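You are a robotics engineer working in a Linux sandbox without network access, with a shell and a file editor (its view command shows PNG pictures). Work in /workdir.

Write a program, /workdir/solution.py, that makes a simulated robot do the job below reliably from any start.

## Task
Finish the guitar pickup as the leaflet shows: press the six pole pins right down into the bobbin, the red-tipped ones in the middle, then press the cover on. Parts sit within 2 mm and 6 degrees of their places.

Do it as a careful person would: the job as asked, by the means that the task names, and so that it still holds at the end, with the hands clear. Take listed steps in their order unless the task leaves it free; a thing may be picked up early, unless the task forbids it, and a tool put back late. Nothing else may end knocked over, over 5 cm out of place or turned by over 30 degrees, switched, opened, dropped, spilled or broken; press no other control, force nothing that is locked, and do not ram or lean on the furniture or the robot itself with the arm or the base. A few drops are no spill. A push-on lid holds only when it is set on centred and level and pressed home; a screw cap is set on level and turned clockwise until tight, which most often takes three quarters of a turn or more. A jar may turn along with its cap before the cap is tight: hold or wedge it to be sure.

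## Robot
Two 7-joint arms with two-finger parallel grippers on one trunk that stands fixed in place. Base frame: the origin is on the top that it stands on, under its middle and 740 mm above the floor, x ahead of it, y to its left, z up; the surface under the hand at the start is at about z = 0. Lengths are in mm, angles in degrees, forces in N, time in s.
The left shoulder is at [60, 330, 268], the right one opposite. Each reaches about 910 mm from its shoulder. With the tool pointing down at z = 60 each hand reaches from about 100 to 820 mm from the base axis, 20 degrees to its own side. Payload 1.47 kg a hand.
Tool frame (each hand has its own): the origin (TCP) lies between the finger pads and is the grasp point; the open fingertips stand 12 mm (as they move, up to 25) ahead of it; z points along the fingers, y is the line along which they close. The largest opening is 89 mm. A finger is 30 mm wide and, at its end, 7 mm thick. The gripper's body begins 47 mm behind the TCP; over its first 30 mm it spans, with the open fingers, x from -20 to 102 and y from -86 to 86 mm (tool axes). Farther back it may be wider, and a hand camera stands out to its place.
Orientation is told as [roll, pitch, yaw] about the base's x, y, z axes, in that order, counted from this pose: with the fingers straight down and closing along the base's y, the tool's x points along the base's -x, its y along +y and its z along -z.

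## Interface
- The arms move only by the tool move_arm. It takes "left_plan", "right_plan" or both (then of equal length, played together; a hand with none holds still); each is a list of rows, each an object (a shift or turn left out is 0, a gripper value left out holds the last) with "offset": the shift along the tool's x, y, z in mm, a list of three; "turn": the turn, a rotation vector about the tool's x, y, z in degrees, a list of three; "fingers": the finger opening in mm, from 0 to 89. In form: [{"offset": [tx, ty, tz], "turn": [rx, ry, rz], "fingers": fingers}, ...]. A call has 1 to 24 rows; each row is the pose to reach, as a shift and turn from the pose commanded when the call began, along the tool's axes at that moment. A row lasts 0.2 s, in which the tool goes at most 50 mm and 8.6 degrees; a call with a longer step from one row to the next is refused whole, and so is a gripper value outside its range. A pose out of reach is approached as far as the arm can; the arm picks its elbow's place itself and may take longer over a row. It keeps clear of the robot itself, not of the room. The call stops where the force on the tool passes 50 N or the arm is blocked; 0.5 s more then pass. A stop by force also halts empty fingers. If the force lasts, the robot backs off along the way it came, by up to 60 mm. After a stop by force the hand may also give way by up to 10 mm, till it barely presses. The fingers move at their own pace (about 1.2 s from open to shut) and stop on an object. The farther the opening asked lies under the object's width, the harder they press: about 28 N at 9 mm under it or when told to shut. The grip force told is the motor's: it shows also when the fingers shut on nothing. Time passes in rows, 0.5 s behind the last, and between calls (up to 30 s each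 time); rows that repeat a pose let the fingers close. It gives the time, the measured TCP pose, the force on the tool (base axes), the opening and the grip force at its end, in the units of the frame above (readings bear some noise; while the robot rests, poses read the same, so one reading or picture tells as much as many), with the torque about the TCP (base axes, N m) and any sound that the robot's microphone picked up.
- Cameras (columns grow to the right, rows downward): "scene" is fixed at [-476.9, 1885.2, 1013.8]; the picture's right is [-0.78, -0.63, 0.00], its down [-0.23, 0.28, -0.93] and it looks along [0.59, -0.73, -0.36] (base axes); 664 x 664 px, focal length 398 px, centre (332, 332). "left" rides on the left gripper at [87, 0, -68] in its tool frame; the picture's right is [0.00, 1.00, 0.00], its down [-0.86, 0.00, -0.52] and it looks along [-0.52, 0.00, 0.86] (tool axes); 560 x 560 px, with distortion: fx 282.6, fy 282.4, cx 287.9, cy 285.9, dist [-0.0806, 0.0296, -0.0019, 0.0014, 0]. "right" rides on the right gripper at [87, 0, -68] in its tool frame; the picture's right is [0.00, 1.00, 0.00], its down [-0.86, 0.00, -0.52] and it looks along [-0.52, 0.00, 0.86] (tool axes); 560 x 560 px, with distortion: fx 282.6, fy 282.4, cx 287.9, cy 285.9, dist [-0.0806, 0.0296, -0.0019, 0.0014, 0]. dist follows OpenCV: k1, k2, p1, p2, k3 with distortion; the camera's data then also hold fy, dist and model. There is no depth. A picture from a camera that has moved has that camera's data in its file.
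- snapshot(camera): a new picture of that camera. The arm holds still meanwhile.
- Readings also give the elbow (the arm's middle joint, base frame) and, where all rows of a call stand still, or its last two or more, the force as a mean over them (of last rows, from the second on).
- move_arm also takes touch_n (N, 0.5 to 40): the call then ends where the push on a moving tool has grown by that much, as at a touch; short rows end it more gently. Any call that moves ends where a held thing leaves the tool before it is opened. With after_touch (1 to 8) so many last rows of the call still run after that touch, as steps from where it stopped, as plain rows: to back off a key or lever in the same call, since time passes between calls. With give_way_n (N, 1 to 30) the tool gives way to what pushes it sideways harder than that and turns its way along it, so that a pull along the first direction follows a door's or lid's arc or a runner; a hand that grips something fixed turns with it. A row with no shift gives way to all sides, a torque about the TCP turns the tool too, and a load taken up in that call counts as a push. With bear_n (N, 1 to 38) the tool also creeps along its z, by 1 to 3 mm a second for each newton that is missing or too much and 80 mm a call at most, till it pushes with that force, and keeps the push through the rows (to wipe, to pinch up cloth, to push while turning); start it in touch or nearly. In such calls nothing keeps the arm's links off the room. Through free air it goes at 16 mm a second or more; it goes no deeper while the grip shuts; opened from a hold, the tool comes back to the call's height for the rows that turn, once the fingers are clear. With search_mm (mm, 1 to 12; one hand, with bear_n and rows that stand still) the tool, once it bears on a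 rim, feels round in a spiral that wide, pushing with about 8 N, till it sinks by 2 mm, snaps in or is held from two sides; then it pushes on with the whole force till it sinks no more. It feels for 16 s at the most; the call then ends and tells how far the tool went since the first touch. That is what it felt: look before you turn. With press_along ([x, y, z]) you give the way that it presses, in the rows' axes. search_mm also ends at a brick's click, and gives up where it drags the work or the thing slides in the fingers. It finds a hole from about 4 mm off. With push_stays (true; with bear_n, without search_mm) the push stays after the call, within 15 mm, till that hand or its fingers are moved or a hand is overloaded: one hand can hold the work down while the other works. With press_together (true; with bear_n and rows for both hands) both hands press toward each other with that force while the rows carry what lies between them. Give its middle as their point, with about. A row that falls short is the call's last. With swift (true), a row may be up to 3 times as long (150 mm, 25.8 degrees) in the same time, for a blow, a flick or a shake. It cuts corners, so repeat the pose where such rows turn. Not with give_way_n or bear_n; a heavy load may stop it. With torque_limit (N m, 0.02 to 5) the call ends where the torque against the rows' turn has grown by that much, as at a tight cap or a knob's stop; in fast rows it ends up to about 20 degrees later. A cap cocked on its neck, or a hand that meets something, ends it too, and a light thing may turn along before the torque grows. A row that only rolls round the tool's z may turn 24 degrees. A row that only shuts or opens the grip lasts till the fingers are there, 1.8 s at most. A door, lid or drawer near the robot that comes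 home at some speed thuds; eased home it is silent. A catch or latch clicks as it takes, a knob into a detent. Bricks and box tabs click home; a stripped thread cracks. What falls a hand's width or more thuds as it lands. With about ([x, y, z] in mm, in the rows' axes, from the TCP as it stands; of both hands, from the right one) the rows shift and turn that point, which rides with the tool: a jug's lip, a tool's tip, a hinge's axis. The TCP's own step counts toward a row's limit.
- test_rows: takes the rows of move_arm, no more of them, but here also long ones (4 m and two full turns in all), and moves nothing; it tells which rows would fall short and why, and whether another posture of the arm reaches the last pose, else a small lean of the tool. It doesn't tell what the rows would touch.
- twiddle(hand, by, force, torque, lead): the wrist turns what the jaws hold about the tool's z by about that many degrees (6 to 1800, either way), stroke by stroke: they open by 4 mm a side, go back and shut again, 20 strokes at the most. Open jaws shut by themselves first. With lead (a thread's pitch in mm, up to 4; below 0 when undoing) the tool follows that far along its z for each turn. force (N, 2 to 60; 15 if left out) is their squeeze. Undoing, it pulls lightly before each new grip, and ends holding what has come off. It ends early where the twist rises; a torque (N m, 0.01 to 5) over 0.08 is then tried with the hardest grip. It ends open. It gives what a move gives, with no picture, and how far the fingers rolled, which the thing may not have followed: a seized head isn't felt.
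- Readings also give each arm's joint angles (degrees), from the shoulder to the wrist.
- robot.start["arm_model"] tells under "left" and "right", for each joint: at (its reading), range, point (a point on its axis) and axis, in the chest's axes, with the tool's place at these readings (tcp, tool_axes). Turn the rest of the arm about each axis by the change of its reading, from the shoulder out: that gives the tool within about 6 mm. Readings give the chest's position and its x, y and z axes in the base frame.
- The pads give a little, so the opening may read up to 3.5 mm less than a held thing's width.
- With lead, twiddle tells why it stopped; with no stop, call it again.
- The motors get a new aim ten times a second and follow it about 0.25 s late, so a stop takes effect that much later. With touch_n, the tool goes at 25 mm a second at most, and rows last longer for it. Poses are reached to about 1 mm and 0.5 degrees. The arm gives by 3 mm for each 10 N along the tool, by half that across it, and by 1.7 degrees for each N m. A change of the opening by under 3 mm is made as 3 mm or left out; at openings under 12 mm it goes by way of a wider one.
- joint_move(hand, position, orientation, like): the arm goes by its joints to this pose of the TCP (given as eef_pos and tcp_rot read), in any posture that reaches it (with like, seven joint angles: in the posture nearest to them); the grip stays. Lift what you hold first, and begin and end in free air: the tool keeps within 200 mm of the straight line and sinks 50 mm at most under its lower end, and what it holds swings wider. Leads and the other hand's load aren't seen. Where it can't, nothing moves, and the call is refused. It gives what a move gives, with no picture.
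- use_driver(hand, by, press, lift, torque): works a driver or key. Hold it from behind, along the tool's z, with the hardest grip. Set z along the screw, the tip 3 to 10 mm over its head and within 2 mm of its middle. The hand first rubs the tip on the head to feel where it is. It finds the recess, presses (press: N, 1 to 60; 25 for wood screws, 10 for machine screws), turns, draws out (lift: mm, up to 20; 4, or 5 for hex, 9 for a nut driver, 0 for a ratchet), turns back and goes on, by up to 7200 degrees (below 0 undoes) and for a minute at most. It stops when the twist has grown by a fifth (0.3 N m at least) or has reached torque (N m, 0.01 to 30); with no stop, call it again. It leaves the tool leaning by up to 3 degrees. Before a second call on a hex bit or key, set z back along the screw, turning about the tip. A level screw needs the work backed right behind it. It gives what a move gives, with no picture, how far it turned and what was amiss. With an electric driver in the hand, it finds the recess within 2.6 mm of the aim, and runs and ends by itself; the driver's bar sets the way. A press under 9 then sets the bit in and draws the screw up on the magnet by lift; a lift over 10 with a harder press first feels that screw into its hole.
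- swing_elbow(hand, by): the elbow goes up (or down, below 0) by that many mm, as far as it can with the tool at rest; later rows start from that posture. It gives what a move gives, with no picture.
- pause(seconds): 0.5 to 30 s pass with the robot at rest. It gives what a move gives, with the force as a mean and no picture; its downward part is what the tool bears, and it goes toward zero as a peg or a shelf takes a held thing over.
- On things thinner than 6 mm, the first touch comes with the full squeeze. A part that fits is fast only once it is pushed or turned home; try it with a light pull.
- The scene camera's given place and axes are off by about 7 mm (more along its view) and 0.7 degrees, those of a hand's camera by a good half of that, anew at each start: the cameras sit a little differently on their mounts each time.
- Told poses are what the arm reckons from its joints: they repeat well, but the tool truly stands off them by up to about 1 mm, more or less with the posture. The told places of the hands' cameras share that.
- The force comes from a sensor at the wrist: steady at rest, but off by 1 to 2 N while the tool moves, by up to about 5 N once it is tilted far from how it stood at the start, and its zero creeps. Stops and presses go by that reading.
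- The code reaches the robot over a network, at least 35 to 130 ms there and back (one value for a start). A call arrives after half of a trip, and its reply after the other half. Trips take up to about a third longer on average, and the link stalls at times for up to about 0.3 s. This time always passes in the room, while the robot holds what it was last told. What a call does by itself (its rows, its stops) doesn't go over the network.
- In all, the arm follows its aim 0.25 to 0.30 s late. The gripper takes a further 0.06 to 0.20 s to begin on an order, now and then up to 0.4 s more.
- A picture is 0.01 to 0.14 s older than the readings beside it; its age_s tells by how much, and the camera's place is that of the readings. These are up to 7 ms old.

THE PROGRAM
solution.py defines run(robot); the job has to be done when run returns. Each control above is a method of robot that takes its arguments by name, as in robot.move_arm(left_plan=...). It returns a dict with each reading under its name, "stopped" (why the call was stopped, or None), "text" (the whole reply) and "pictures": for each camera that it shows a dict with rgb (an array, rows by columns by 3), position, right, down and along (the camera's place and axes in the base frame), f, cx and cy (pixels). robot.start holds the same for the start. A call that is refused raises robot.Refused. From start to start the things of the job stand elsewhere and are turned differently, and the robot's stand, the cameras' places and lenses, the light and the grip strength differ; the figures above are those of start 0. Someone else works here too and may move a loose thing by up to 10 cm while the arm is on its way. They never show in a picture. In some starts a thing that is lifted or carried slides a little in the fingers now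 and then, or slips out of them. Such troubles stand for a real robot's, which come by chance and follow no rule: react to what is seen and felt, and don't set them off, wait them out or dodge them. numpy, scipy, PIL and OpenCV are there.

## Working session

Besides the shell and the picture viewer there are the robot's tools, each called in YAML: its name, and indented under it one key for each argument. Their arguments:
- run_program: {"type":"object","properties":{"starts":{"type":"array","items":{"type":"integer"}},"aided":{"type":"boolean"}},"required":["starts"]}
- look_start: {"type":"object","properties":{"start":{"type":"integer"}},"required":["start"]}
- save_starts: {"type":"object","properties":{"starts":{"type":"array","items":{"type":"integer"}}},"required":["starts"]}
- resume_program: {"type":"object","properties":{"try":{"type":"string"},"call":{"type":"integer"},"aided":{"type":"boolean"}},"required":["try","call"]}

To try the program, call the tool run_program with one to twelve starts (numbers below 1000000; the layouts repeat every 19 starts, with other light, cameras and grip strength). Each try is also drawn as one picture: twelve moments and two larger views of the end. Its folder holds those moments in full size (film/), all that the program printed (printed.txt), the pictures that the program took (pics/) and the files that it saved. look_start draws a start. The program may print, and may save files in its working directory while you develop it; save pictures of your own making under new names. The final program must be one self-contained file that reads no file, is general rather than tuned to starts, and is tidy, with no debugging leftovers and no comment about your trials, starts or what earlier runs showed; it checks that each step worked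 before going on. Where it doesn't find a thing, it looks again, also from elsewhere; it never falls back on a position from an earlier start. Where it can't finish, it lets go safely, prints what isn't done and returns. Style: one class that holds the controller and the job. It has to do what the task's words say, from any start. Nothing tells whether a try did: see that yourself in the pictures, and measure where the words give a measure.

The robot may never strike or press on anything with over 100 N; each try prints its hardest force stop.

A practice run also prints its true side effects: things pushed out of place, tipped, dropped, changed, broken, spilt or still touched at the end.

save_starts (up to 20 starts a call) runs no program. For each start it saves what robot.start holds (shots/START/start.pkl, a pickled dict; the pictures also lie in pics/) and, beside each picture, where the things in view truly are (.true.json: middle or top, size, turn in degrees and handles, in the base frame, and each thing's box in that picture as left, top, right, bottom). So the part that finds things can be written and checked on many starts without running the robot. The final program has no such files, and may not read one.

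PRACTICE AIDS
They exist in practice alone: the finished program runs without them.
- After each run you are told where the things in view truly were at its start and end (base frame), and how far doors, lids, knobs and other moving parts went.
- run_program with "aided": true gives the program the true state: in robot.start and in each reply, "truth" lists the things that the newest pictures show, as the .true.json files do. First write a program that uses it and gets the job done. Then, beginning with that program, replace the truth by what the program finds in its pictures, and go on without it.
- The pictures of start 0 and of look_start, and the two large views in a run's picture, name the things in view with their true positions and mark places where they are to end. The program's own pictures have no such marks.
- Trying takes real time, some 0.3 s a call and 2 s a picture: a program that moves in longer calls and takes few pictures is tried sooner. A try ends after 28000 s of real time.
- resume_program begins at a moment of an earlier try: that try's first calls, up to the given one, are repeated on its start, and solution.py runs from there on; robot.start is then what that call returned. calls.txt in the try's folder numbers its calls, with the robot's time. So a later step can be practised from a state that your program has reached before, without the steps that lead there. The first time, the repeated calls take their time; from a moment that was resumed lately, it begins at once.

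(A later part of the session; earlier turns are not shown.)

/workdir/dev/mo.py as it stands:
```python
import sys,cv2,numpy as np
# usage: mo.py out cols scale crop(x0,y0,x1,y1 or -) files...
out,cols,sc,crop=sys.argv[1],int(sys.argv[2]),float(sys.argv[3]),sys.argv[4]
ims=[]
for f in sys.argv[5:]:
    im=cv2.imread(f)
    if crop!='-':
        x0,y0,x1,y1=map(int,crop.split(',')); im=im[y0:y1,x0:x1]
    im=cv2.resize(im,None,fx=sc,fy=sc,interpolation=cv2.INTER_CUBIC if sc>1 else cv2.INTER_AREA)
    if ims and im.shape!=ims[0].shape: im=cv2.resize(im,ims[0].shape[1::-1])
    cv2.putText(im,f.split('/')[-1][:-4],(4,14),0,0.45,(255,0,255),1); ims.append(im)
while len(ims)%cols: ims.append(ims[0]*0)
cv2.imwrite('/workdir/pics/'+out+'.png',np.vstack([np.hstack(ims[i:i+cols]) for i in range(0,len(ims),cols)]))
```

View /workdir/pics/t1.png

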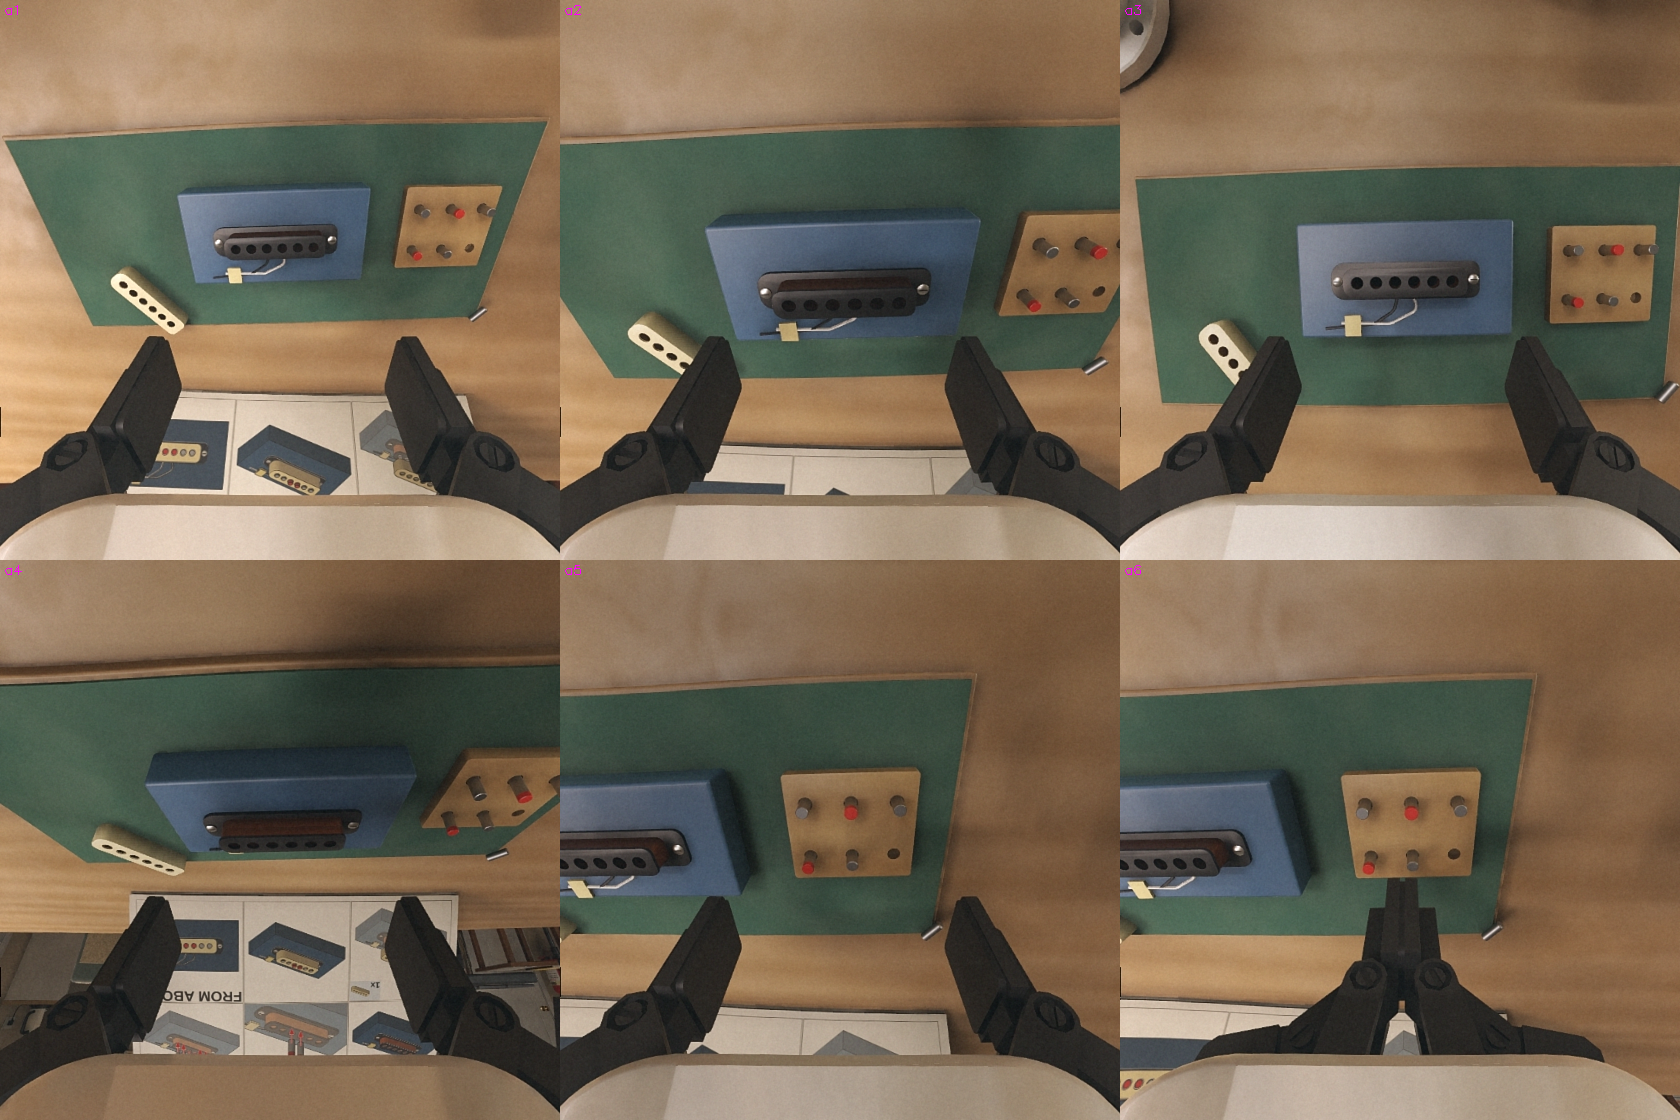

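View /workdir/pics/t2.png

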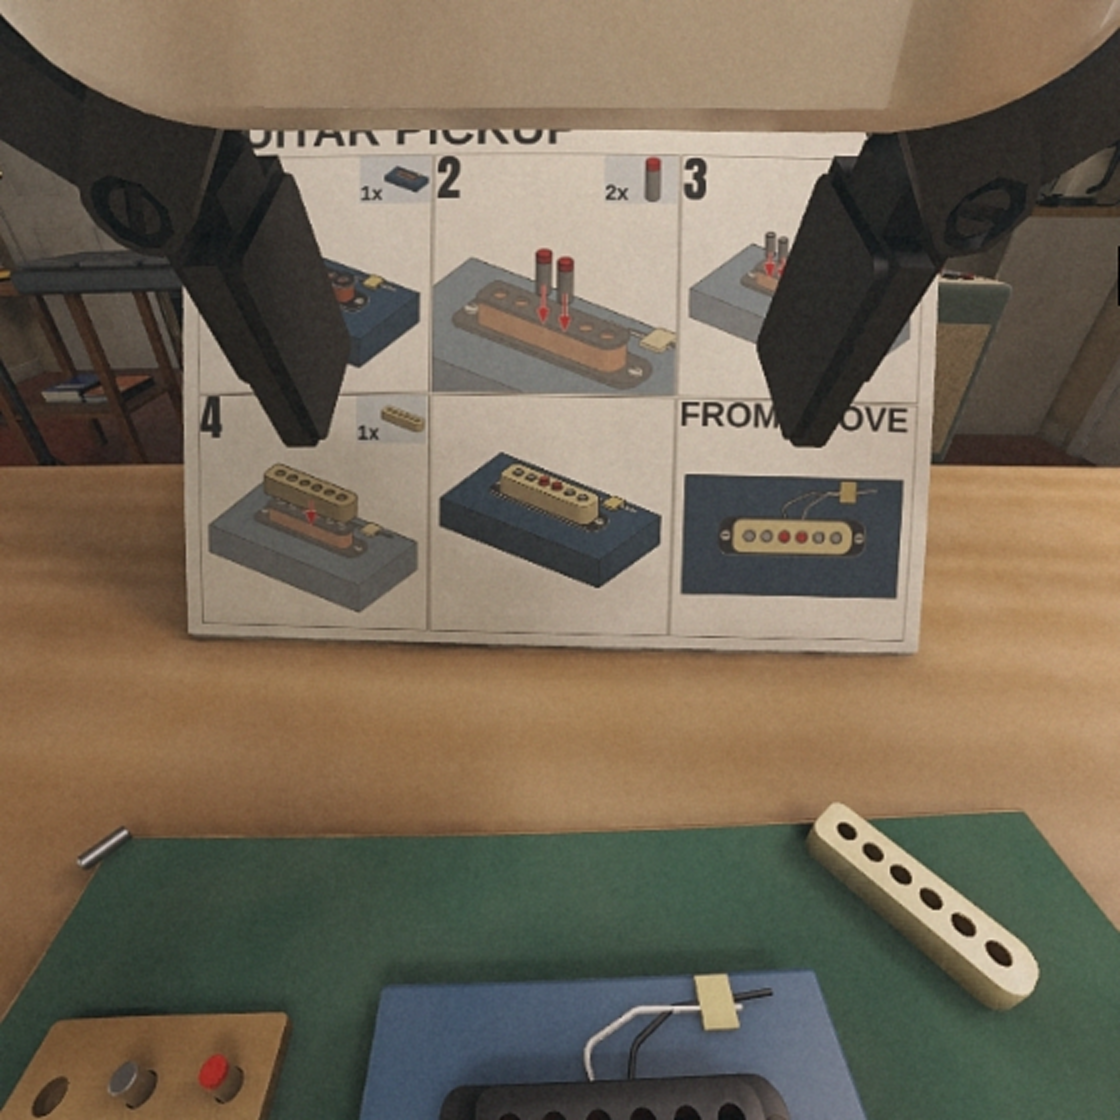

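```bash
cd /workdir/dev; cat > lib0.py <<'E'
import numpy as np, cv2, pickle, time
from scipy.spatial.transform import Rotation as Rot
np.set_printoptions(precision=2,suppress=True,linewidth=200)
R0=np.diag([-1.,1,-1])
def rpy(r,p,y): return Rot.from_euler('xyz',[r,p,y],degrees=True).as_matrix()@R0
def ori(yaw=0,tilt=0,roll=0):
    return Rot.from_euler('z',yaw,degrees=True).as_matrix()@R0@Rot.from_euler('y',tilt,degrees=True).as_matrix()@Rot.from_euler('x',roll,degrees=True).as_matrix()
def rv(w): return Rot.from_rotvec(w,degrees=True).as_matrix()
def vr(R): return Rot.from_matrix(R).as_rotvec(degrees=True)
CAM=np.array([87.,0,-68])
class B:
    def __init__(s,robot):
        s.r=robot; s.last=robot.start; s.cmd={h:s.pose(h) for h in('left','right')}
    def pose(s,h): return np.array(s.last[h+'_eef_pos']), rpy(*s.last[h+'_tcp_rot'])
    def show(s,h,tag=''):
        l=s.last; p,R=s.pose(h); c,Rc=s.cmd[h]
        snd=[x for x in l['text'].split('\n') if not x.startswith(('left_','right_','chest','head pan','t:','left joints','right joints','stopped in'))]
        print(tag,'t',l['t'],h[0],l[h+'_eef_pos'],'e',np.round(p-c,1),np.round(vr(R@Rc.T),1),'F',l[h+'_contact_force'],'op',l[h+'_opening'],l[h+'_gripper_force'],(l['stopped'] or '')[:90],snd or '')
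    def send(s,h,rows,**kw):
        s.last=s.r.move_arm(**{h+'_plan':rows},**kw)
        p0,Ra=s.cmd[h]; d=Ra@np.array(rows[-1].get('offset',[0,0,0.])); Rb=Ra@rv(rows[-1].get('turn',[0,0,0.]))
        if 'bear_n' in kw or 'give_way_n' in kw: s.cmd[h]=s.pose(h)
        elif s.last['stopped']:
            p,R=s.pose(h); n=d@d
            f=(p-p0)@d/n if n>1e-6 else 0
            s.cmd[h]=(p0+f*d,Ra@rv(f*np.array(rows[-1].get('turn',[0,0,0.]))))
        else: s.cmd[h]=(p0+d,Rb)
    def go(s,h,p,R=None,fingers=None,step=40,astep=7.5,hold=1,quiet=False,**kw):
        while True:
            p0,Ra=s.cmd[h]
            if R is None: R=Ra
            d=Ra.T@(np.array(p,float)-p0); w=vr(Ra.T@R)
            n=int(max(1,np.ceil(np.linalg.norm(d)/step),np.ceil(np.linalg.norm(w)/astep)))
            m=min(n,24-hold)
            rows=[{'offset':(d*(i+1)/n).tolist(),'turn':(w*(i+1)/n).tolist()} for i in range(m)]
            if fingers is not None: rows[0]['fingers']=fingers
            if m==n: rows+= [dict(rows[-1]) for _ in range(hold)]
            s.send(h,rows,**kw)
            if m==n or s.last['stopped']: break
        if not quiet: s.show(h,'go '+str(np.round(p,1)))
        return s.last
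    def by(s,h,d,**kw): return s.go(h,s.cmd[h][0]+np.array(d),**kw)
    def rel(s,h,rows,**kw):
        s.send(h,rows,**kw); s.show(h,'rel'); return s.last
    def grip(s,h,f):
        s.send(h,[{'fingers':f}]); s.show(h,'grip %s'%f); return s.last
    def snap(s,c,name,truth=None):
        o=s.r.snapshot(camera=c)
        p=o['pictures'][c]
        cv2.imwrite(name+'.png',np.ascontiguousarray(p['rgb'][:,:,::-1]))
        pickle.dump({'pic':dict(p),'read':{k:v for k,v in s.last.items() if k!='pictures'},'truth':o.get('truth')},open(name+'.pkl','wb'))
        if truth and o.get('truth'):
            for t in o['truth']:
                if truth in t['name']: print('   ',t['name'],t['centre'],t['yaw'],t['tilt'],t['foot_top_z'])
        return o
    def look(s,h,target,dist,yaw=0,tilt=0,roll=0,fingers=None):
        R=ori(yaw,tilt,roll); al=R@np.array([-0.516,0,0.8566])
        p=np.array(target)-al*dist-R@CAM
        return s.go(h,p,R,fingers)
E
cat > e2.py <<'E'
def run(robot):
    b=B(robot); L='left'
    b.go('right',[300,-380,300],ori(0))
    b.go(L,[250,-106,100],ori(0,0))
    for d in ([0,0,0],[0.3,0,0],[0.3,0,0],[0.3,0,0],[-0.3,0,0],[-0.3,0,0],[0,0.3,0],[0,0.3,0],[0,-0.3,0],[0,-.3,0],[0,0,-.3],[0,0,-.3],[0,0,-10],[0,0,10],[10,0,0],[-10,0,0],[0,10,0],[0,-10,0]):
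        b.by(L,d)
    b.last=robot.pause(seconds=3); b.show(L,'pause')
    i=0
    for yaw,tilt,roll,dist,off in ((0,0,0,150,(0,0)),(0,30,0,140,(0,0)),(-60,10,0,150,(0,0)),(-90,30,0,140,(0,0)),(-120,10,0,150,(0,0)),(-60,0,20,150,(0,0)),(0,0,-20,150,(0,0)),(45,20,0,150,(0,0)),(0,20,0,170,(30,70)),(0,20,0,170,(30,-70)),(0,10,0,300,(0,0))):
        b.look(L,[248+off[0]+15,-106+off[1],47],dist,yaw,tilt,roll)
        b.snap(L,'c%02d'%i); i+=1
    b.look(L,[245,23,20],120,0,20); b.snap(L,'holder')
    b.look(L,[310,-219,20],140,0,20); b.snap(L,'cover')
    # side view of the left fingers
    b.go(L,[250,-50,130],ori(0),fingers=6)
    b.go('right',[260,-280,250],ori(90,0))
    b.go('right',[230,-150,120],ori(90,-45))
    b.snap('right','side1')
    b.go(L,[250,-50,130],ori(-90))
    b.snap('right','side2')
    b.grip(L,14)
    b.snap('right','side3')
E
cat lib0.py e2.py > ../solution.py
```

```text
(no output)
```

run_program:
  starts: [1]
  aided: true

```text
start 1: the program ran to its end; ended at 63 s after 55 calls; force stops 0; side effects: none; picture: runs/004_start1/film.png
truly, at the start (base frame, mm): clamped pickup bobbin middle [248.0, -106.0, 29.0], turned -88.0 degrees; plain pole pin middle [228.0, 47.0, 22.0], turned -88.0 degrees; plain pole pin middle [229.0, -1.0, 22.0], turned -88.0 degrees; red-tipped pole pin middle [228.0, 23.0, 23.0], turned -88.0 degrees; red-tipped pole pin middle [261.0, 0.0, 23.0], turned -88.0 degrees; plain pole pin middle [329.0, 82.0, 13.0], turned -127.0 degrees; plain pole pin middle [260.0, 24.0, 22.0], turned -88.0 degrees; cream pickup cover middle [310.0, -219.0, 17.0], turned -142.0 degrees; pickup leaflet middle [547.0, -94.0, 133.0], turned -92.0 degrees; pickup board middle [258.0, -106.0, 9.0],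 turned -88.0 degrees
truly, at the end (base frame, mm): clamped pickup bobbin middle [248.0, -106.0, 29.0], turned -88.0 degrees; plain pole pin middle [229.0, -1.0, 22.0], turned -88.0 degrees; red-tipped pole pin middle [228.0, 23.0, 23.0], turned -88.0 degrees; red-tipped pole pin middle [261.0, 0.0, 23.0], turned -88.0 degrees; plain pole pin middle [329.0, 82.0, 13.0], turned -127.0 degrees; plain pole pin middle [260.0, 24.0, 22.0], turned -88.0 degrees; cream pickup cover middle [310.0, -219.0, 17.0], turned -142.0 degrees; pickup board middle [258.0, -106.0, 9.0], turned -88.0 degrees; pickup leaflet middle [547.0, -94.0, 133.0], turned -92.0 degrees
3] e [-0.2 -0.4 -0.2] [0.1 0.  0.1] F [0.1, -0.4, -0.2] op 88.8 0.1  
go [ 301.7 -106.    84.6] t 28.1 l [300.8, -105.5, 84.7] e [-0.9  0.5  0.1] [-0.2  0.2 -0.1] F [0.1, -0.3, -0.2] op 88.8 0.1  
go [ 273.  -123.3  104.9] t 30.7 l [272.6, -123.0, 105.3] e [-0.4  0.3  0.4] [ 0.1  0.  -0.1] F [0.1, -0.3, -0.2] op 88.8 0.0  
go [ 263.  -144.7   84.6] t 32.6 l [262.2, -144.6, 84.3] e [-0.8  0.1 -0.3] [ 0.  -0.2  0.2] F [0.2, 0.0, 0.0] op 88.8 0.1  
go [ 253.  -123.3  104.9] t 34.2 l [256.9, -130.2, 97.8] e [ 3.9 -6.9 -7.1] [ 6.8 -1.8 10.3] F [0.0, -0.2, 0.3] op 88.8 0.1  ['left hand out of reach, approached as far as the arm can: row 4 (row 4: joint 7 at its end (1 is at the shoulder); short by 4.0 mm and 5.0 degrees)']
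go [ 285.7 -104.   103.8] t 36.8 l [284.8, -105.4, 99.8] e [-0.9 -1.4 -4. ] [ 6.6 -1.4 10.1] F [0.0, -0.2, -0.3] op 88.8 0.0  
go [ 272.6 -126.7  103.8] t 39.7 l [275.4, -129.5, 97.4] e [ 2.8 -2.8 -6.4] [ 6.4 -1.8 10.2] F [0.1, -0.2, 0.0] op 88.8 0.1  
go [284.  -85.  100.6] t 42.1 l [279.9, -86.1, 99.1] e [-4.1 -1.1 -1.5] [ 6.6 -1.8 10. ] F [-0.3, -0.1, 0.0] op 88.8 0.1  
go [318.9 -36.  120.2] t 44.2 l [304.9, -35.2, 125.9] e [-14.    0.8   5.7] [ 6.5 -1.7 10.3] F [-0.1, -0.3, 0.2] op 88.8 0.1  
go [ 318.9 -176.   120.2] t 45.8 l [329.9, -171.8, 109.3] e [ 11.    4.2 -10.9] [ 6.7 -1.6 10.1] F [0.0, -0.1, -0.1] op 88.8 0.1  
go [ 229.  -106.   244.9] t 47.7 l [226.4, -134.0, 237.1] e [ -2.6 -28.   -7.8] [ 6.8 -1.8 10. ] F [0.2, -0.2, 0.0] op 88.8 0.1  
go [280.5  23.   44.1] t 49.9 l [257.9, 25.0, 54.9] e [-22.6   2.   10.8] [ 6.7 -1.7 10. ] F [-0.4, 0.0, 0.4] op 88.8 0.0  
go [ 341.6 -219.    63.7] t 52.2 l [361.0, -203.8, 50.1] e [ 19.4  15.2 -13.6] [ 6.7 -1.7 10. ] F [-0.3, -0.2, 0.0] op 88.8 0.0  
go [250 -50 130] t 54.2 l [239.6, -61.3, 131.0] e [-10.4 -11.3   1. ] [ 6.7 -1.6 10.2] F [0.0, -0.2, -0.2] op 5.5 0.1  
go [ 260 -280  250] t 57.4 r [259.4, -279.7, 249.7] e [-0.6  0.3 -0.3] [ 0.2 -0.2  0.1] F [0.0, 0.1, -0.1] op 88.8 0.0  
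go [ 230 -150  120] t 58.4 r [254.1, -258.6, 229.9] e [  24.1 -108.6  109.9] [-38.    0.1   0. ] F [0.1, 0.0, 0.3] op 88.8 0.2  ['right hand out of reach, approached as far as the arm can: row 2 (row 2: joint 2, 7 at its end (1 is at the shoulder); short by 23.0 mm and 6.0 degrees)']
go [250 -50 130] t 61.6 l [239.5, -61.7, 130.9] e [-10.5 -11.7   0.9] [ 6.9 -1.7 10.2] F [0.1, 0.1, 0.1] op 5.5 0.0  
grip 14 t 62.7 l [239.5, -61.7, 131.0] e [-10.5 -11.7   1. ] [ 6.9 -1.7 10.2] F [0.0, 0.1, -0.1] op 13.7 0.1
```

```bash
cd /workdir/runs/004_start1; head -23 printed.txt | cut -c1-130; python3 -c "
import pickle,glob
for f in sorted(glob.glob('c*.pkl')):
    d=pickle.load(open(f,'rb'))['read'];print(f,d['left_tcp_rot'],d['left_joint angles'])
"; cd /workdir/dev; R=../runs/004_start1; python3 mo.py t1 4 0.8 - $R/c01.png $R/c02.png $R/c03.png $R/c05.png $R/c07.png $R/c10.png $R/holder.png $R/cover.png
```

```text
go [ 300 -380  300] t 1.7 r [299.2, -380.2, 299.5] e [-0.8 -0.2 -0.5] [-0.   0.2  0.1] F [0.3, 0.2, -0.4] op 88.8 0.2  
go [ 250 -106  100] t 4.3 l [249.4, -106.4, 99.3] e [-0.6 -0.4 -0.7] [0.1 0.  0.1] F [-0.4, -0.2, -0.4] op 88.8 0.0  
go [ 250. -106.  100.] t 5.3 l [249.7, -106.0, 99.6] e [-0.3 -0.  -0.4] [0.1 0.  0.1] F [-0.3, -0.1, -0.4] op 88.8 0.0  
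go [ 250.3 -106.   100. ] t 6.2 l [249.7, -106.0, 99.5] e [-0.6 -0.  -0.5] [0.1 0.  0.1] F [-0.5, 0.1, -0.4] op 88.8 0.2  
go [ 250.6 -106.   100. ] t 7.2 l [249.7, -106.0, 99.5] e [-0.9 -0.  -0.5] [0.1 0.  0.1] F [-0.4, 0.0, -0.4] op 88.8 0.1  
go [ 250.9 -106.   100. ] t 8.2 l [250.5, -106.2, 99.6] e [-0.4 -0.2 -0.4] [0.1 0.  0.1] F [0.0, 0.1, -0.2] op 88.8 0.1  
go [ 250.6 -106.   100. ] t 9.2 l [250.4, -106.2, 99.6] e [-0.2 -0.2 -0.4] [0.1 0.  0.1] F [0.1, 0.1, -0.2] op 88.8 0.1  
go [ 250.3 -106.   100. ] t 10.2 l [249.5, -106.0, 99.7] e [-0.8 -0.  -0.3] [0.1 0.  0.1] F [0.0, -0.3, -0.3] op 88.8 0.1  
go [ 250.3 -105.7  100. ] t 11.1 l [249.6, -106.0, 99.7] e [-0.7 -0.3 -0.3] [0.1 0.  0.1] F [0.0, -0.5, -0.2] op 88.8 0.1  
go [ 250.3 -105.4  100. ] t 12.1 l [249.7, -104.9, 99.4] e [-0.6  0.5 -0.6] [0.1 0.  0.1] F [0.0, -0.3, -0.8] op 88.8 0.1  
go [ 250.3 -105.7  100. ] t 13.1 l [249.7, -105.0, 99.4] e [-0.6  0.7 -0.6] [0.1 0.  0.1] F [0.2, -0.2, -0.8] op 88.8 0.1  
go [ 250.3 -106.   100. ] t 14.1 l [249.5, -106.3, 99.6] e [-0.8 -0.3 -0.4] [0.1 0.  0.1] F [0.1, -0.1, -0.4] op 88.8 0.0  
go [ 250.3 -106.    99.7] t 15.0 l [249.6, -106.3, 99.6] e [-0.7 -0.3 -0.1] [0.1 0.  0.1] F [0.0, 0.0, -0.3] op 88.8 0.1  
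go [ 250.3 -106.    99.4] t 16.0 l [249.6, -106.3, 99.6] e [-0.7 -0.3  0.2] [0.1 0.  0.1] F [0.1, -0.1, -0.3] op 88.8 0.1  
go [ 250.3 -106.    89.4] t 17.0 l [249.9, -105.5, 89.0] e [-0.4  0.5 -0.4] [0.1 0.  0.1] F [0.3, -0.3, -0.1] op 88.8 0.1  
go [ 250.3 -106.    99.4] t 18.0 l [249.7, -106.2, 99.2] e [-0.6 -0.2 -0.2] [0.  0.  0.1] F [-0.1, -0.2, -0.5] op 88.8 0.1  
go [ 260.3 -106.    99.4] t 18.9 l [260.0, -105.8, 99.2] e [-0.3  0.2 -0.2] [0.1 0.  0.1] F [-0.2, -0.5, 0.2] op 88.8 0.1  
go [ 250.3 -106.    99.4] t 19.9 l [249.7, -106.1, 99.0] e [-0.6 -0.1 -0.4] [0.1 0.  0.1] F [-0.1, -0.2, -0.3] op 88.8 0.0  
go [250.3 -96.   99.4] t 20.9 l [250.0, -95.9, 99.1] e [-0.3  0.1 -0.3] [0.  0.  0.1] F [-0.4, -0.2, -0.3] op 88.8 0.0  
go [ 250.3 -106.    99.4] t 21.9 l [249.6, -105.8, 98.9] e [-0.7  0.2 -0.5] [0.1 0.  0.1] F [0.0, -0.3, -0.3] op 88.8 0.0  
pause t 25.4 l [249.6, -105.8, 99.0] e [-0.7  0.2 -0.4] [0.1 0.  0.1] F [0.1, -0.2, -0.2] op 88.8 0.1  
go [ 272.6 -106.   107.5] t 26.4 l [272.4, -106.4, 107.3] e [-0.2 -0.4 -0.2] [0.1 0.  0.1] F [0.1, -0.4, -0.2] op 88.8 0.1  
go [ 301.7 -106.    84.6] t 28.1 l [300.8, -105.5, 84.7] e [-0.9  0.5  0.1] [-0.2  0.2 -0.1] F [0.1, -0.3, -0.2] op 88.8 0.1  
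c00.pkl [0.1, 0.0, 0.1] [59.0, 12.3, 5.1, 123.1, -1.5, 44.7, -114.7]
c01.pkl [-0.2, 30.2, -0.2] [46.1, 29.8, 5.8, 102.0, 21.9, 69.4, -140.1]
c02.pkl [0.0, 10.1, -60.1] [54.4, 21.9, 11.2, 108.3, -3.7, 60.4, -172.8]
c03.pkl [0.2, 30.0, -89.7] [36.7, 55.9, 54.5, 78.0, -43.6, 99.2, -175.0]
c04.pkl [-1.3, 16.9, -110.0] [16.0, 93.4, 105.4, 98.0, -88.6, 122.4, -175.4]
c05.pkl [-15.0, 4.6, -49.7] [-10.5, 99.3, 103.7, 114.0, -80.4, 96.8, -124.6]
c06.pkl [26.2, -2.4, 10.1] [21.0, 79.3, 90.7, 81.8, -70.5, 117.0, -63.9]
c07.pkl [2.9, 13.8, 55.9] [-18.4, 92.5, 99.4, 123.4, -79.7, 87.1, -19.0]
c08.pkl [6.6, 17.6, 12.4] [-16.6, 92.0, 104.3, 112.5, -66.9, 104.0, -67.8]
c09.pkl [6.8, 17.7, 12.3] [9.8, 88.2, 99.7, 80.4, -70.7, 102.2, -74.6]
c10.pkl [6.7, 7.6, 11.0] [8.4, 75.8, 109.8, 95.9, -62.6, 109.2, -56.7]
cover.pkl [6.8, 17.6, 12.2] [17.7, 91.3, 95.6, 66.5, -75.1, 99.3, -82.5]
```

View /workdir/pics/t1.png

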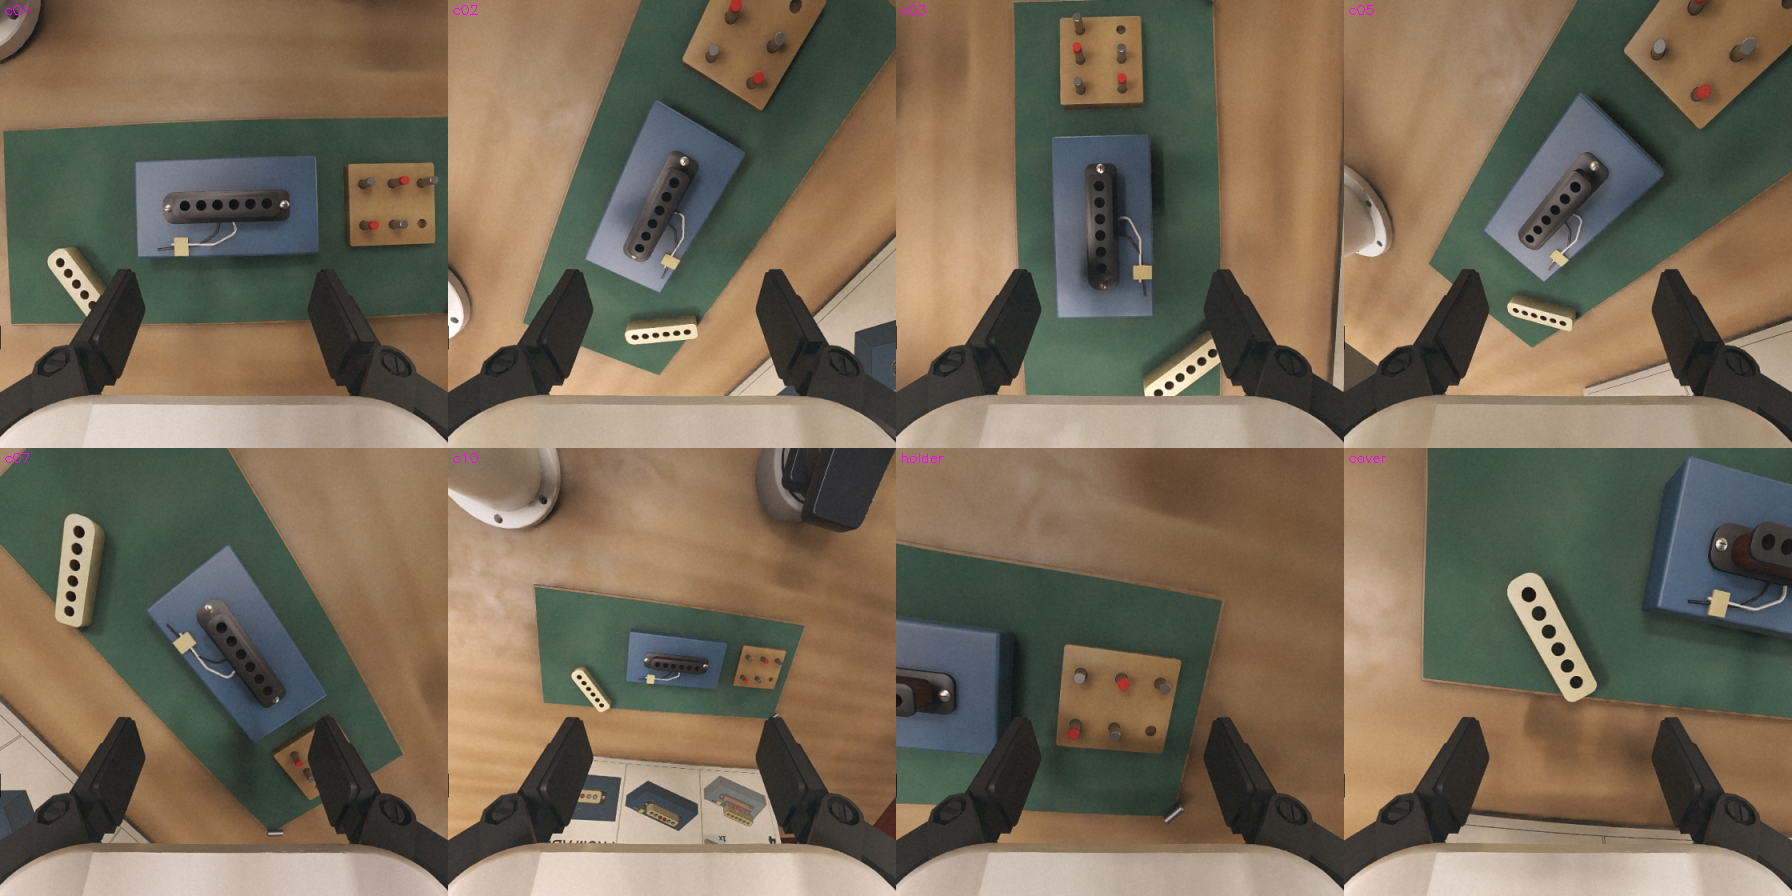

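```bash
cd /workdir/dev; cat > geo.py <<'E'
import numpy as np,cv2,pickle,glob
from scipy.spatial.transform import Rotation as Rot
from scipy.optimize import least_squares
np.set_printoptions(precision=2,suppress=True,linewidth=200)
R0=np.diag([-1.,1,-1])
def rpy(r,p,y): return Rot.from_euler('xyz',[r,p,y],degrees=True).as_matrix()@R0
class V:
    def __init__(s,f,h='left'):
        d=pickle.load(open(f,'rb')); s.p=p=d['pic']; s.read=d['read']; s.rgb=p['rgb']; s.truth=d['truth']
        s.c0=np.array(p['position']); u,_,vt=np.linalg.svd(np.array([p['right'],p['down'],p['along']]).T); s.R0=u@vt
        s.tp=np.array(s.read[h+'_eef_pos']); s.tR=rpy(*s.read[h+'_tcp_rot'])
        s.cal(np.zeros(6))
    def cal(s,x):
        s.c=s.c0+s.R0@x[:3]; s.R=s.R0@Rot.from_rotvec(x[3:6],degrees=True).as_matrix(); s.k=1+(x[6] if len(x)>6 else 0)
    def proj(s,P):
        q=(np.asarray(P,float)-s.c)@s.R; x=q[...,0]/q[...,2]; y=q[...,1]/q[...,2]; k1,k2,p1,p2,k3=s.p['dist']; r=x*x+y*y; g=1+k1*r+k2*r*r
        return np.stack([s.k*s.p['f']*(x*g+2*p1*x*y+p2*(r+2*x*x))+s.p['cx'],s.k*s.p['fy']*(y*g+p1*(r+2*y*y)+2*p2*x*y)+s.p['cy']],-1)
    def rect(s,o,a,b,w,h,res):
        X,Y=np.meshgrid((np.arange(int(w*res))-(int(w*res)-1)/2)/res,(np.arange(int(h*res))-(int(h*res)-1)/2)/res)
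        uv=s.proj(np.array(o)+X[...,None]*np.array(a)+Y[...,None]*np.array(b)).astype(np.float32)
        return cv2.remap(s.rgb,uv[...,0],uv[...,1],cv2.INTER_CUBIC)
E
cat > ba1.py <<'E'
from geo import *
vs=[V(f) for f in sorted(glob.glob('../runs/004_start1/c0*.pkl'))]+[V(f'../runs/003_start1/a{i}.pkl') for i in (1,2,3)]
for v in vs[:3]: print('cam in tool',v.tR.T@(v.c0-v.tp),(v.tR.T@v.R0).round(4).ravel())
x=np.array([0,0,0,0,0,0,0,248,-106,47,-88,10.5])
def holes(x):
    a=np.array([np.cos(np.radians(x[10])),np.sin(np.radians(x[10])),0]); return x[7:10]+np.outer(np.arange(6)-2.5,a)*x[11],a
for it in range(3):
    obs=[];ims=[]
    for v in vs:
        v.cal(x[:7]); H,a=holes(x); b=np.array([-a[1],a[0],0]); res=5
        im=v.rect(x[7:10],a,b,100,40,res); ims.append(im); g=im.astype(np.float32).mean(2)
        T=np.zeros((56,330),np.float32)
        for k in range(6): cv2.circle(T,(int(round(164.5+(k-2.5)*x[11]*res)),28),int(3.2*res),-1,-1)
        m=cv2.matchTemplate(g,T,cv2.TM_CCOEFF_NORMED); _,sc,_,loc=cv2.minMaxLoc(m)
        T=np.zeros((49,49),np.float32); cv2.circle(T,(24,24),16,-1,-1); m=cv2.matchTemplate(g,cv2.GaussianBlur(T,(0,0),1.5),cv2.TM_CCOEFF_NORMED)
        pts=[]
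        for k in range(6):
            cx=int(loc[0]+164.5+(k-2.5)*x[11]*res-24); cy=loc[1]+28-24
            sub=m[cy-8:cy+9,cx-8:cx+9]; j,i=np.unravel_index(sub.argmax(),sub.shape); j+=cy-8;i+=cx-8
            di=.5*(m[j,i-1]-m[j,i+1])/(m[j,i-1]-2*m[j,i]+m[j,i+1]); dj=.5*(m[j-1,i]-m[j+1,i])/(m[j-1,i]-2*m[j,i]+m[j+1,i])
            pts.append(x[7:10]+a*(i+di+24-249.5)/res+b*(j+dj+24-99.5)/res)
        obs.append(v.proj(np.array(pts)))
    def f(x):
        r=[]
        for v,o in zip(vs,obs): v.cal(x[:7]); r.append((v.proj(holes(x)[0])-o).ravel())
        return np.concatenate(r+[x[:3]/10,x[3:6]/1,[x[6]*1000]])
    s=least_squares(f,x); x=s.x; print(x,np.std(s.fun))
print(s.fun[:-7].reshape(-1,6,2).mean(1).T); print(s.fun[:-7].reshape(-1,6,2).std(1).T)
cv2.imwrite('../pics/t1.png',np.vstack([np.hstack(ims[i:i+3]) for i in range(0,12,3)])[:,:,::-1]*2.0)
np.save('x1.npy',x)
E
python3 ba1.py
```

```text
cam in tool [ 85.9    0.47 -68.4 ] [ 0.   -0.86 -0.52  1.    0.    0.   -0.   -0.52  0.86]
cam in tool [ 86.04   0.22 -69.1 ] [ 0.   -0.86 -0.52  1.    0.    0.    0.   -0.52  0.86]
cam in tool [ 86.44   0.72 -68.6 ] [ 0.   -0.86 -0.52  1.    0.   -0.    0.   -0.52  0.86]
[   2.22    1.23   -3.4     0.13    0.08    0.14   -0.    248.78 -105.73   47.88  -88.47   10.41] 0.2170542968552196
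[   2.22    1.26   -3.4     0.14    0.08    0.14   -0.    248.77 -105.73   47.88  -88.47   10.41] 0.21657951720397625
[   2.22    1.26   -3.4     0.14    0.08    0.14   -0.    248.77 -105.73   47.88  -88.47   10.41] 0.2166530908466902
[[-0.04  0.4   0.09 -0.19  0.18 -0.03  0.07 -0.05 -0.13 -0.13  0.14 -0.42  0.16]
 [ 0.38 -0.07  0.26  0.03 -0.11 -0.   -0.56  0.21 -0.05 -0.04 -0.03 -0.   -0.  ]]
[[0.06 0.04 0.08 0.09 0.1  0.04 0.04 0.07 0.08 0.06 0.04 0.11 0.06]
 [0.08 0.04 0.05 0.03 0.13 0.06 0.12 0.1  0.03 0.06 0.04 0.1  0.05]][ WARN:0@6.075] global loadsave.cpp:1063 imwrite_ Unsupported depth image for selected encoder is fallbacked to CV_8U.
```

View /workdir/pics/t1.png

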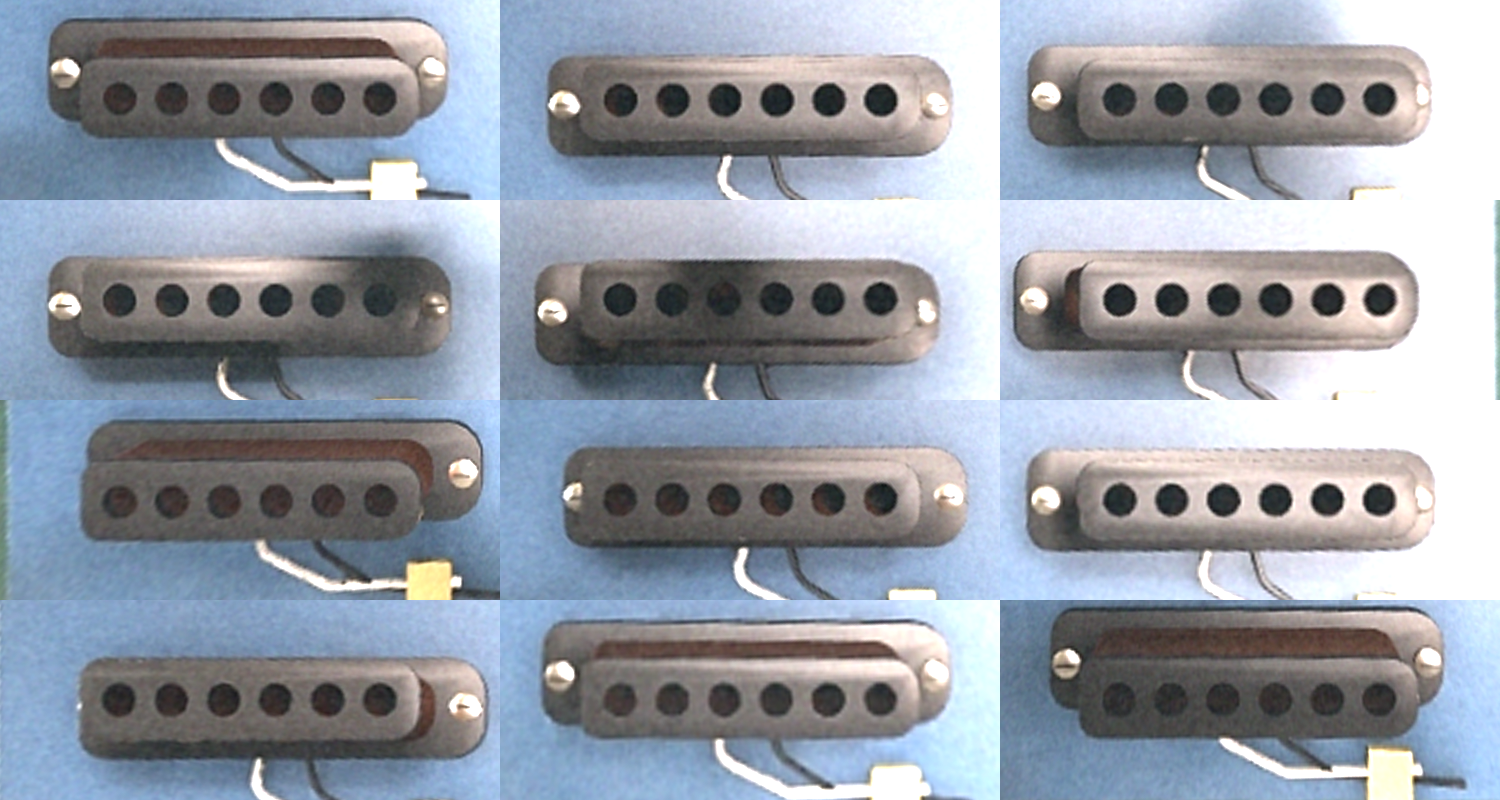

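```bash
cd /workdir/dev; cat > k1.py <<'E'
from geo import *
st=pickle.load(open('../shots/1/start.pkl','rb'))
def fk(m,q):
    R=np.eye(3);t=np.zeros(3)
    for a,p,q0,qq in zip(m['axis'],m['point'],m['at'],q):
        a=np.array(a);a=a/np.linalg.norm(a);r=Rot.from_rotvec(a*np.radians(qq-q0)).as_matrix();p=np.array(p)
        t=t+R@(p-r@p);R=R@r
    return R@np.array(m['tcp'])+t+[0,0,268],R@np.array(m['tool_axes']).T
vs=[V(f) for f in sorted(glob.glob('../runs/004_start1/c*.pkl'))]+[V(f'../runs/003_start1/a{i}.pkl') for i in (1,2,3,4,5,6,7)]
for v in vs:
    p,R=fk(st['arm_model']['left'],v.read['left_joint angles'])
    print(v.tp,v.read['left_tcp_rot'],'cam',v.tR.T@(v.c0-v.tp),'base',v.c0-v.tp-v.tR@[86.5,0,-68.5],'fk',p-v.tp,Rot.from_matrix(R@v.tR.T).as_rotvec(degrees=True))
for s in range(8):
    st=pickle.load(open(f'../shots/{s}/start.pkl','rb'))
    for h in('left','right'):
        p=st['pictures'][h];R=rpy(*st[h+'_tcp_rot']);print(s,h,R.T@(p['position']-st[h+'_eef_pos']),p['f'],p['cx'],p['cy'],p['dist'],(R.T@p['along']).round(4)*100,np.array(st['arm_model'][h]['tcp'])+st['chest position']-st[h+'_eef_pos'])
E
python3 k1.py
```

```text
[ 272.4 -106.4  107.3] [0.1, 0.0, 0.1] cam [ 85.9    0.47 -68.4 ] base [ 0.6   0.47 -0.1 ] fk [ 0.55  0.51 -0.14] [-0.08  0.05  0.15]
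[ 300.8 -105.5   84.7] [-0.2, 30.2, -0.2] cam [ 86.04   0.22 -69.1 ] base [0.7  0.22 0.29] fk [ 0.11  0.3  -0.46] [0.02 0.03 0.04]
[ 272.6 -123.   105.3] [0.0, 10.1, -60.1] cam [ 86.44   0.72 -68.6 ] base [0.66 0.29 0.09] fk [ 0.02  0.11 -0.24] [0.05 0.08 0.01]
[ 262.2 -144.6   84.3] [0.2, 30.0, -89.7] cam [ 87.01   1.05 -68.12] base [ 1.05  0.64 -0.07] fk [0.08 0.06 0.25] [ 0.01  0.03 -0.04]
[ 256.9 -130.2   97.8] [-1.3, 16.9, -110.0] cam [ 87.14   0.45 -68.35] base [0.64 0.47 0.03] fk [-0.13 -0.15 -0.17] [-0.07  0.05 -0.06]
[ 284.8 -105.4   99.8] [-15.0, 4.6, -49.7] cam [ 86.26   0.45 -68.65] base [0.51 0.12 0.01] fk [ 0.05 -0.12 -0.35] [ 0.01 -0.05 -0.  ]
[ 275.4 -129.5   97.4] [26.2, -2.4, 10.1] cam [ 85.26   0.59 -68.39] base [1.12 0.78 0.21] fk [0.64 0.16 0.16] [-0.05  0.01  0.05]
[279.9 -86.1  99.1] [2.9, 13.8, 55.9] cam [ 86.12  -0.42 -68.64] base [0.58 0.09 0.03] fk [-0.23  0.13  0.23] [-0.01 -0.03  0.01]
[304.9 -35.2 125.9] [6.6, 17.6, 12.4] cam [ 85.75   0.14 -68.71] base [ 0.74  0.28 -0.02] fk [-0.45  0.08 -0.27] [ 0.01  0.08 -0.02]
[ 329.9 -171.8  109.3] [6.8, 17.7, 12.3] cam [ 86.05   0.1  -68.74] base [0.48 0.17 0.1 ] fk [ 0.33  0.37 -0.03] [ 0.06 -0.01  0.08]
[ 226.4 -134.   237.1] [6.7, 7.6, 11.0] cam [ 85.73   0.48 -68.78] base [0.71 0.59 0.23] fk [ 0.13  0.1  -0.01] [-0.04 -0.04  0.01]
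[ 361.  -203.8   50.1] [6.8, 17.6, 12.2] cam [ 85.49   0.22 -68.7 ] base [ 0.97  0.41 -0.09] fk [0.75 0.61 0.09] [ 0.06 -0.05  0.1 ]
[260.2 -99.5 150.3] [0.2, 0.1, -0.1] cam [ 85.72  -0.11 -68.65] base [ 0.78 -0.11  0.15] fk [ 0.5   0.04 -0.3 ] [0.01 0.05 0.06]
[ 259.3 -106.7   84.9] [0.2, 0.1, -0.1] cam [ 85.52   0.59 -68.85] base [0.98 0.59 0.35] fk [-0.32  0.45 -0.31] [ 0.08  0.07 -0.09]
[ 282.9 -105.9   98.4] [-0.7, 25.0, 0.1] cam [ 86.11   0.24 -68.98] base [0.55 0.25 0.27] fk [-0.28  0.3  -0.1 ] [0.06 0.04 0.11]
[ 226.1 -105.6  103.5] [0.7, -30.0, -0.4] cam [ 85.47   0.08 -68.17] base [1.06 0.07 0.23] fk [0.19 0.06 0.05] [0.01 0.06 0.05]
[259.3  20.1  84.6] [-0.4, 0.1, -0.2] cam [ 85.72   0.12 -68.35] base [ 0.78  0.12 -0.15] fk [ 0.14 -0.03 -0.05] [-0.06  0.04  0.01]
[259.2  19.8  84.5] [-0.4, 0.1, -0.2] cam [ 85.82   0.22 -68.25] base [ 0.68  0.22 -0.25] fk [ 0.12 -0.41 -0.  ] [-0.02 -0.01 -0.07]
[309.4   0.2  34.3] [0.2, -0.2, 0.2] cam [ 85.36   0.34 -68.6 ] base [1.14 0.34 0.1 ] fk [0.54 0.15 0.25] [0.03 0.04 0.03]
0 left [ 87.2    0.45 -68.5 ] 282.6 287.9 285.9 [-0.08  0.03 -0.    0.    0.  ] [-51.61  -0.15  85.65] [ 0.  -0.5  0. ]
0 right [ 86.42   0.35 -67.55] 282.6 287.9 285.9 [-0.08  0.03 -0.    0.    0.  ] [-51.68  -0.09  85.61] [-0.3 -0.3 -0.2]
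1 left [ 86.     0.15 -68.6 ] 282.6 287.9 285.9 [-0.08  0.03 -0.    0.    0.  ] [-51.61   0.18  85.65] [-0.1 -0.1 -0.2]
1 right [ 86.64  -0.72 -67.8 ] 282.6 287.9 285.9 [-0.08  0.03 -0.    0.    0.  ] [-51.65   0.12  85.63] [-0.3  0.  -0.2]
2 left [ 87.48  -0.35 -68.65] 282.6 287.9 285.9 [-0.08  0.03 -0.    0.    0.  ] [-51.89  -0.05  85.49] [-0.3  0.2  0.1]
2 right [ 86.6   0.6 -67.7] 282.6 287.9 285.9 [-0.08  0.03 -0.    0.    0.  ] [-51.94  -0.04  85.45] [-0.3  0.1  0.1]
3 left [ 86.9  -1.1 -68.5] 282.6 287.9 285.9 [-0.08  0.03 -0.    0.    0.  ] [-51.62   0.11  85.64] [ 0.  -0.2  0.3]
3 right [ 86.88   0.4  -67.65] 282.6 287.9 285.9 [-0.08  0.03 -0.    0.    0.  ] [-51.58   0.08  85.67] [ 0.1 -0.1  0.3]
4 left [ 85.58  -0.17 -68.45] 282.6 287.9 285.9 [-0.08  0.03 -0.    0.    0.  ] [-51.82   0.03  85.52] [ 0.1 -0.2  0. ]
4 right [ 87.   -0.6 -67.6] 282.6 287.9 285.9 [-0.08  0.03 -0.    0.    0.  ] [-51.72  -0.01  85.59] [ 0.3 -0.2 -0.1]
5 left [ 85.6   -0.45 -68.7 ] 282.6 287.9 285.9 [-0.08  0.03 -0.    0.    0.  ] [-51.72   0.01  85.58] [0.  0.1 0.2]
5 right [ 87.2   -0.45 -67.6 ] 282.6 287.9 285.9 [-0.08  0.03 -0.    0.    0.  ] [-51.63  -0.02  85.64] [-0.1  0.  -0.1]
6 left [ 86.9   -0.15 -68.4 ] 282.6 287.9 285.9 [-0.08  0.03 -0.    0.    0.  ] [-51.66   0.09  85.62] [ 0.5  0.  -0.1]
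6 right [ 86.5    0.43 -67.8 ] 282.6 287.9 285.9 [-0.08  0.03 -0.    0.    0.  ] [-51.66   0.1   85.63] [0.  0.1 0.2]
7 left [ 87.4    0.25 -68.4 ] 282.6 287.9 285.9 [-0.08  0.03 -0.    0.    0.  ] [-51.76  -0.2   85.56] [ 0.4 -0.1 -0.1]
7 right [ 86.6   0.5 -67.9] 282.6 287.9 285.9 [-0.08  0.03 -0.    0.    0.  ] [-51.75  -0.15  85.57] [-0.1 -0.3  0.2]
```

```bash
cd /workdir/dev; cat > m1.py <<'E'
from geo import *
x=np.load('x1.npy')
a=np.array([np.cos(np.radians(x[10])),np.sin(np.radians(x[10])),0]);b=np.array([-a[1],a[0],0])
def grid(im,res):
    im=np.clip(im*1.4,0,255).astype(np.uint8);h,w=im.shape[:2]
    for k in range(-10,11):
        for j in range(-10,11):
            cv2.circle(im,(int(w/2+k*10*res),int(h/2+j*10*res)),1,(255,0,255) if k or j else (0,255,255),-1)
    return im
ims=[]
for f,o in (('004_start1/holder',[245,23,18.9]),('003_start1/a5',[245,23,18.9]),('004_start1/c03',[245,23,18.9]),('004_start1/holder',[245,23,32.9]),('003_start1/a5',[245,23,32.9]),('004_start1/c03',[245,23,32.9]),('004_start1/cover',[310,-219,24.9]),('004_start1/c07',[310,-219,24.9]),('003_start1/a_leaf',[329,82,13.9])):
    v=V('../runs/'+f+'.pkl');v.cal(x[:7]);ims.append(grid(v.rect(o,a,b,90,80,5),5))
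cv2.imwrite('../pics/t1.png',np.vstack([np.hstack(ims[i:i+3]) for i in range(0,9,3)])[:,:,::-1])
E
python3 m1.py
```

```text
(no output)
```

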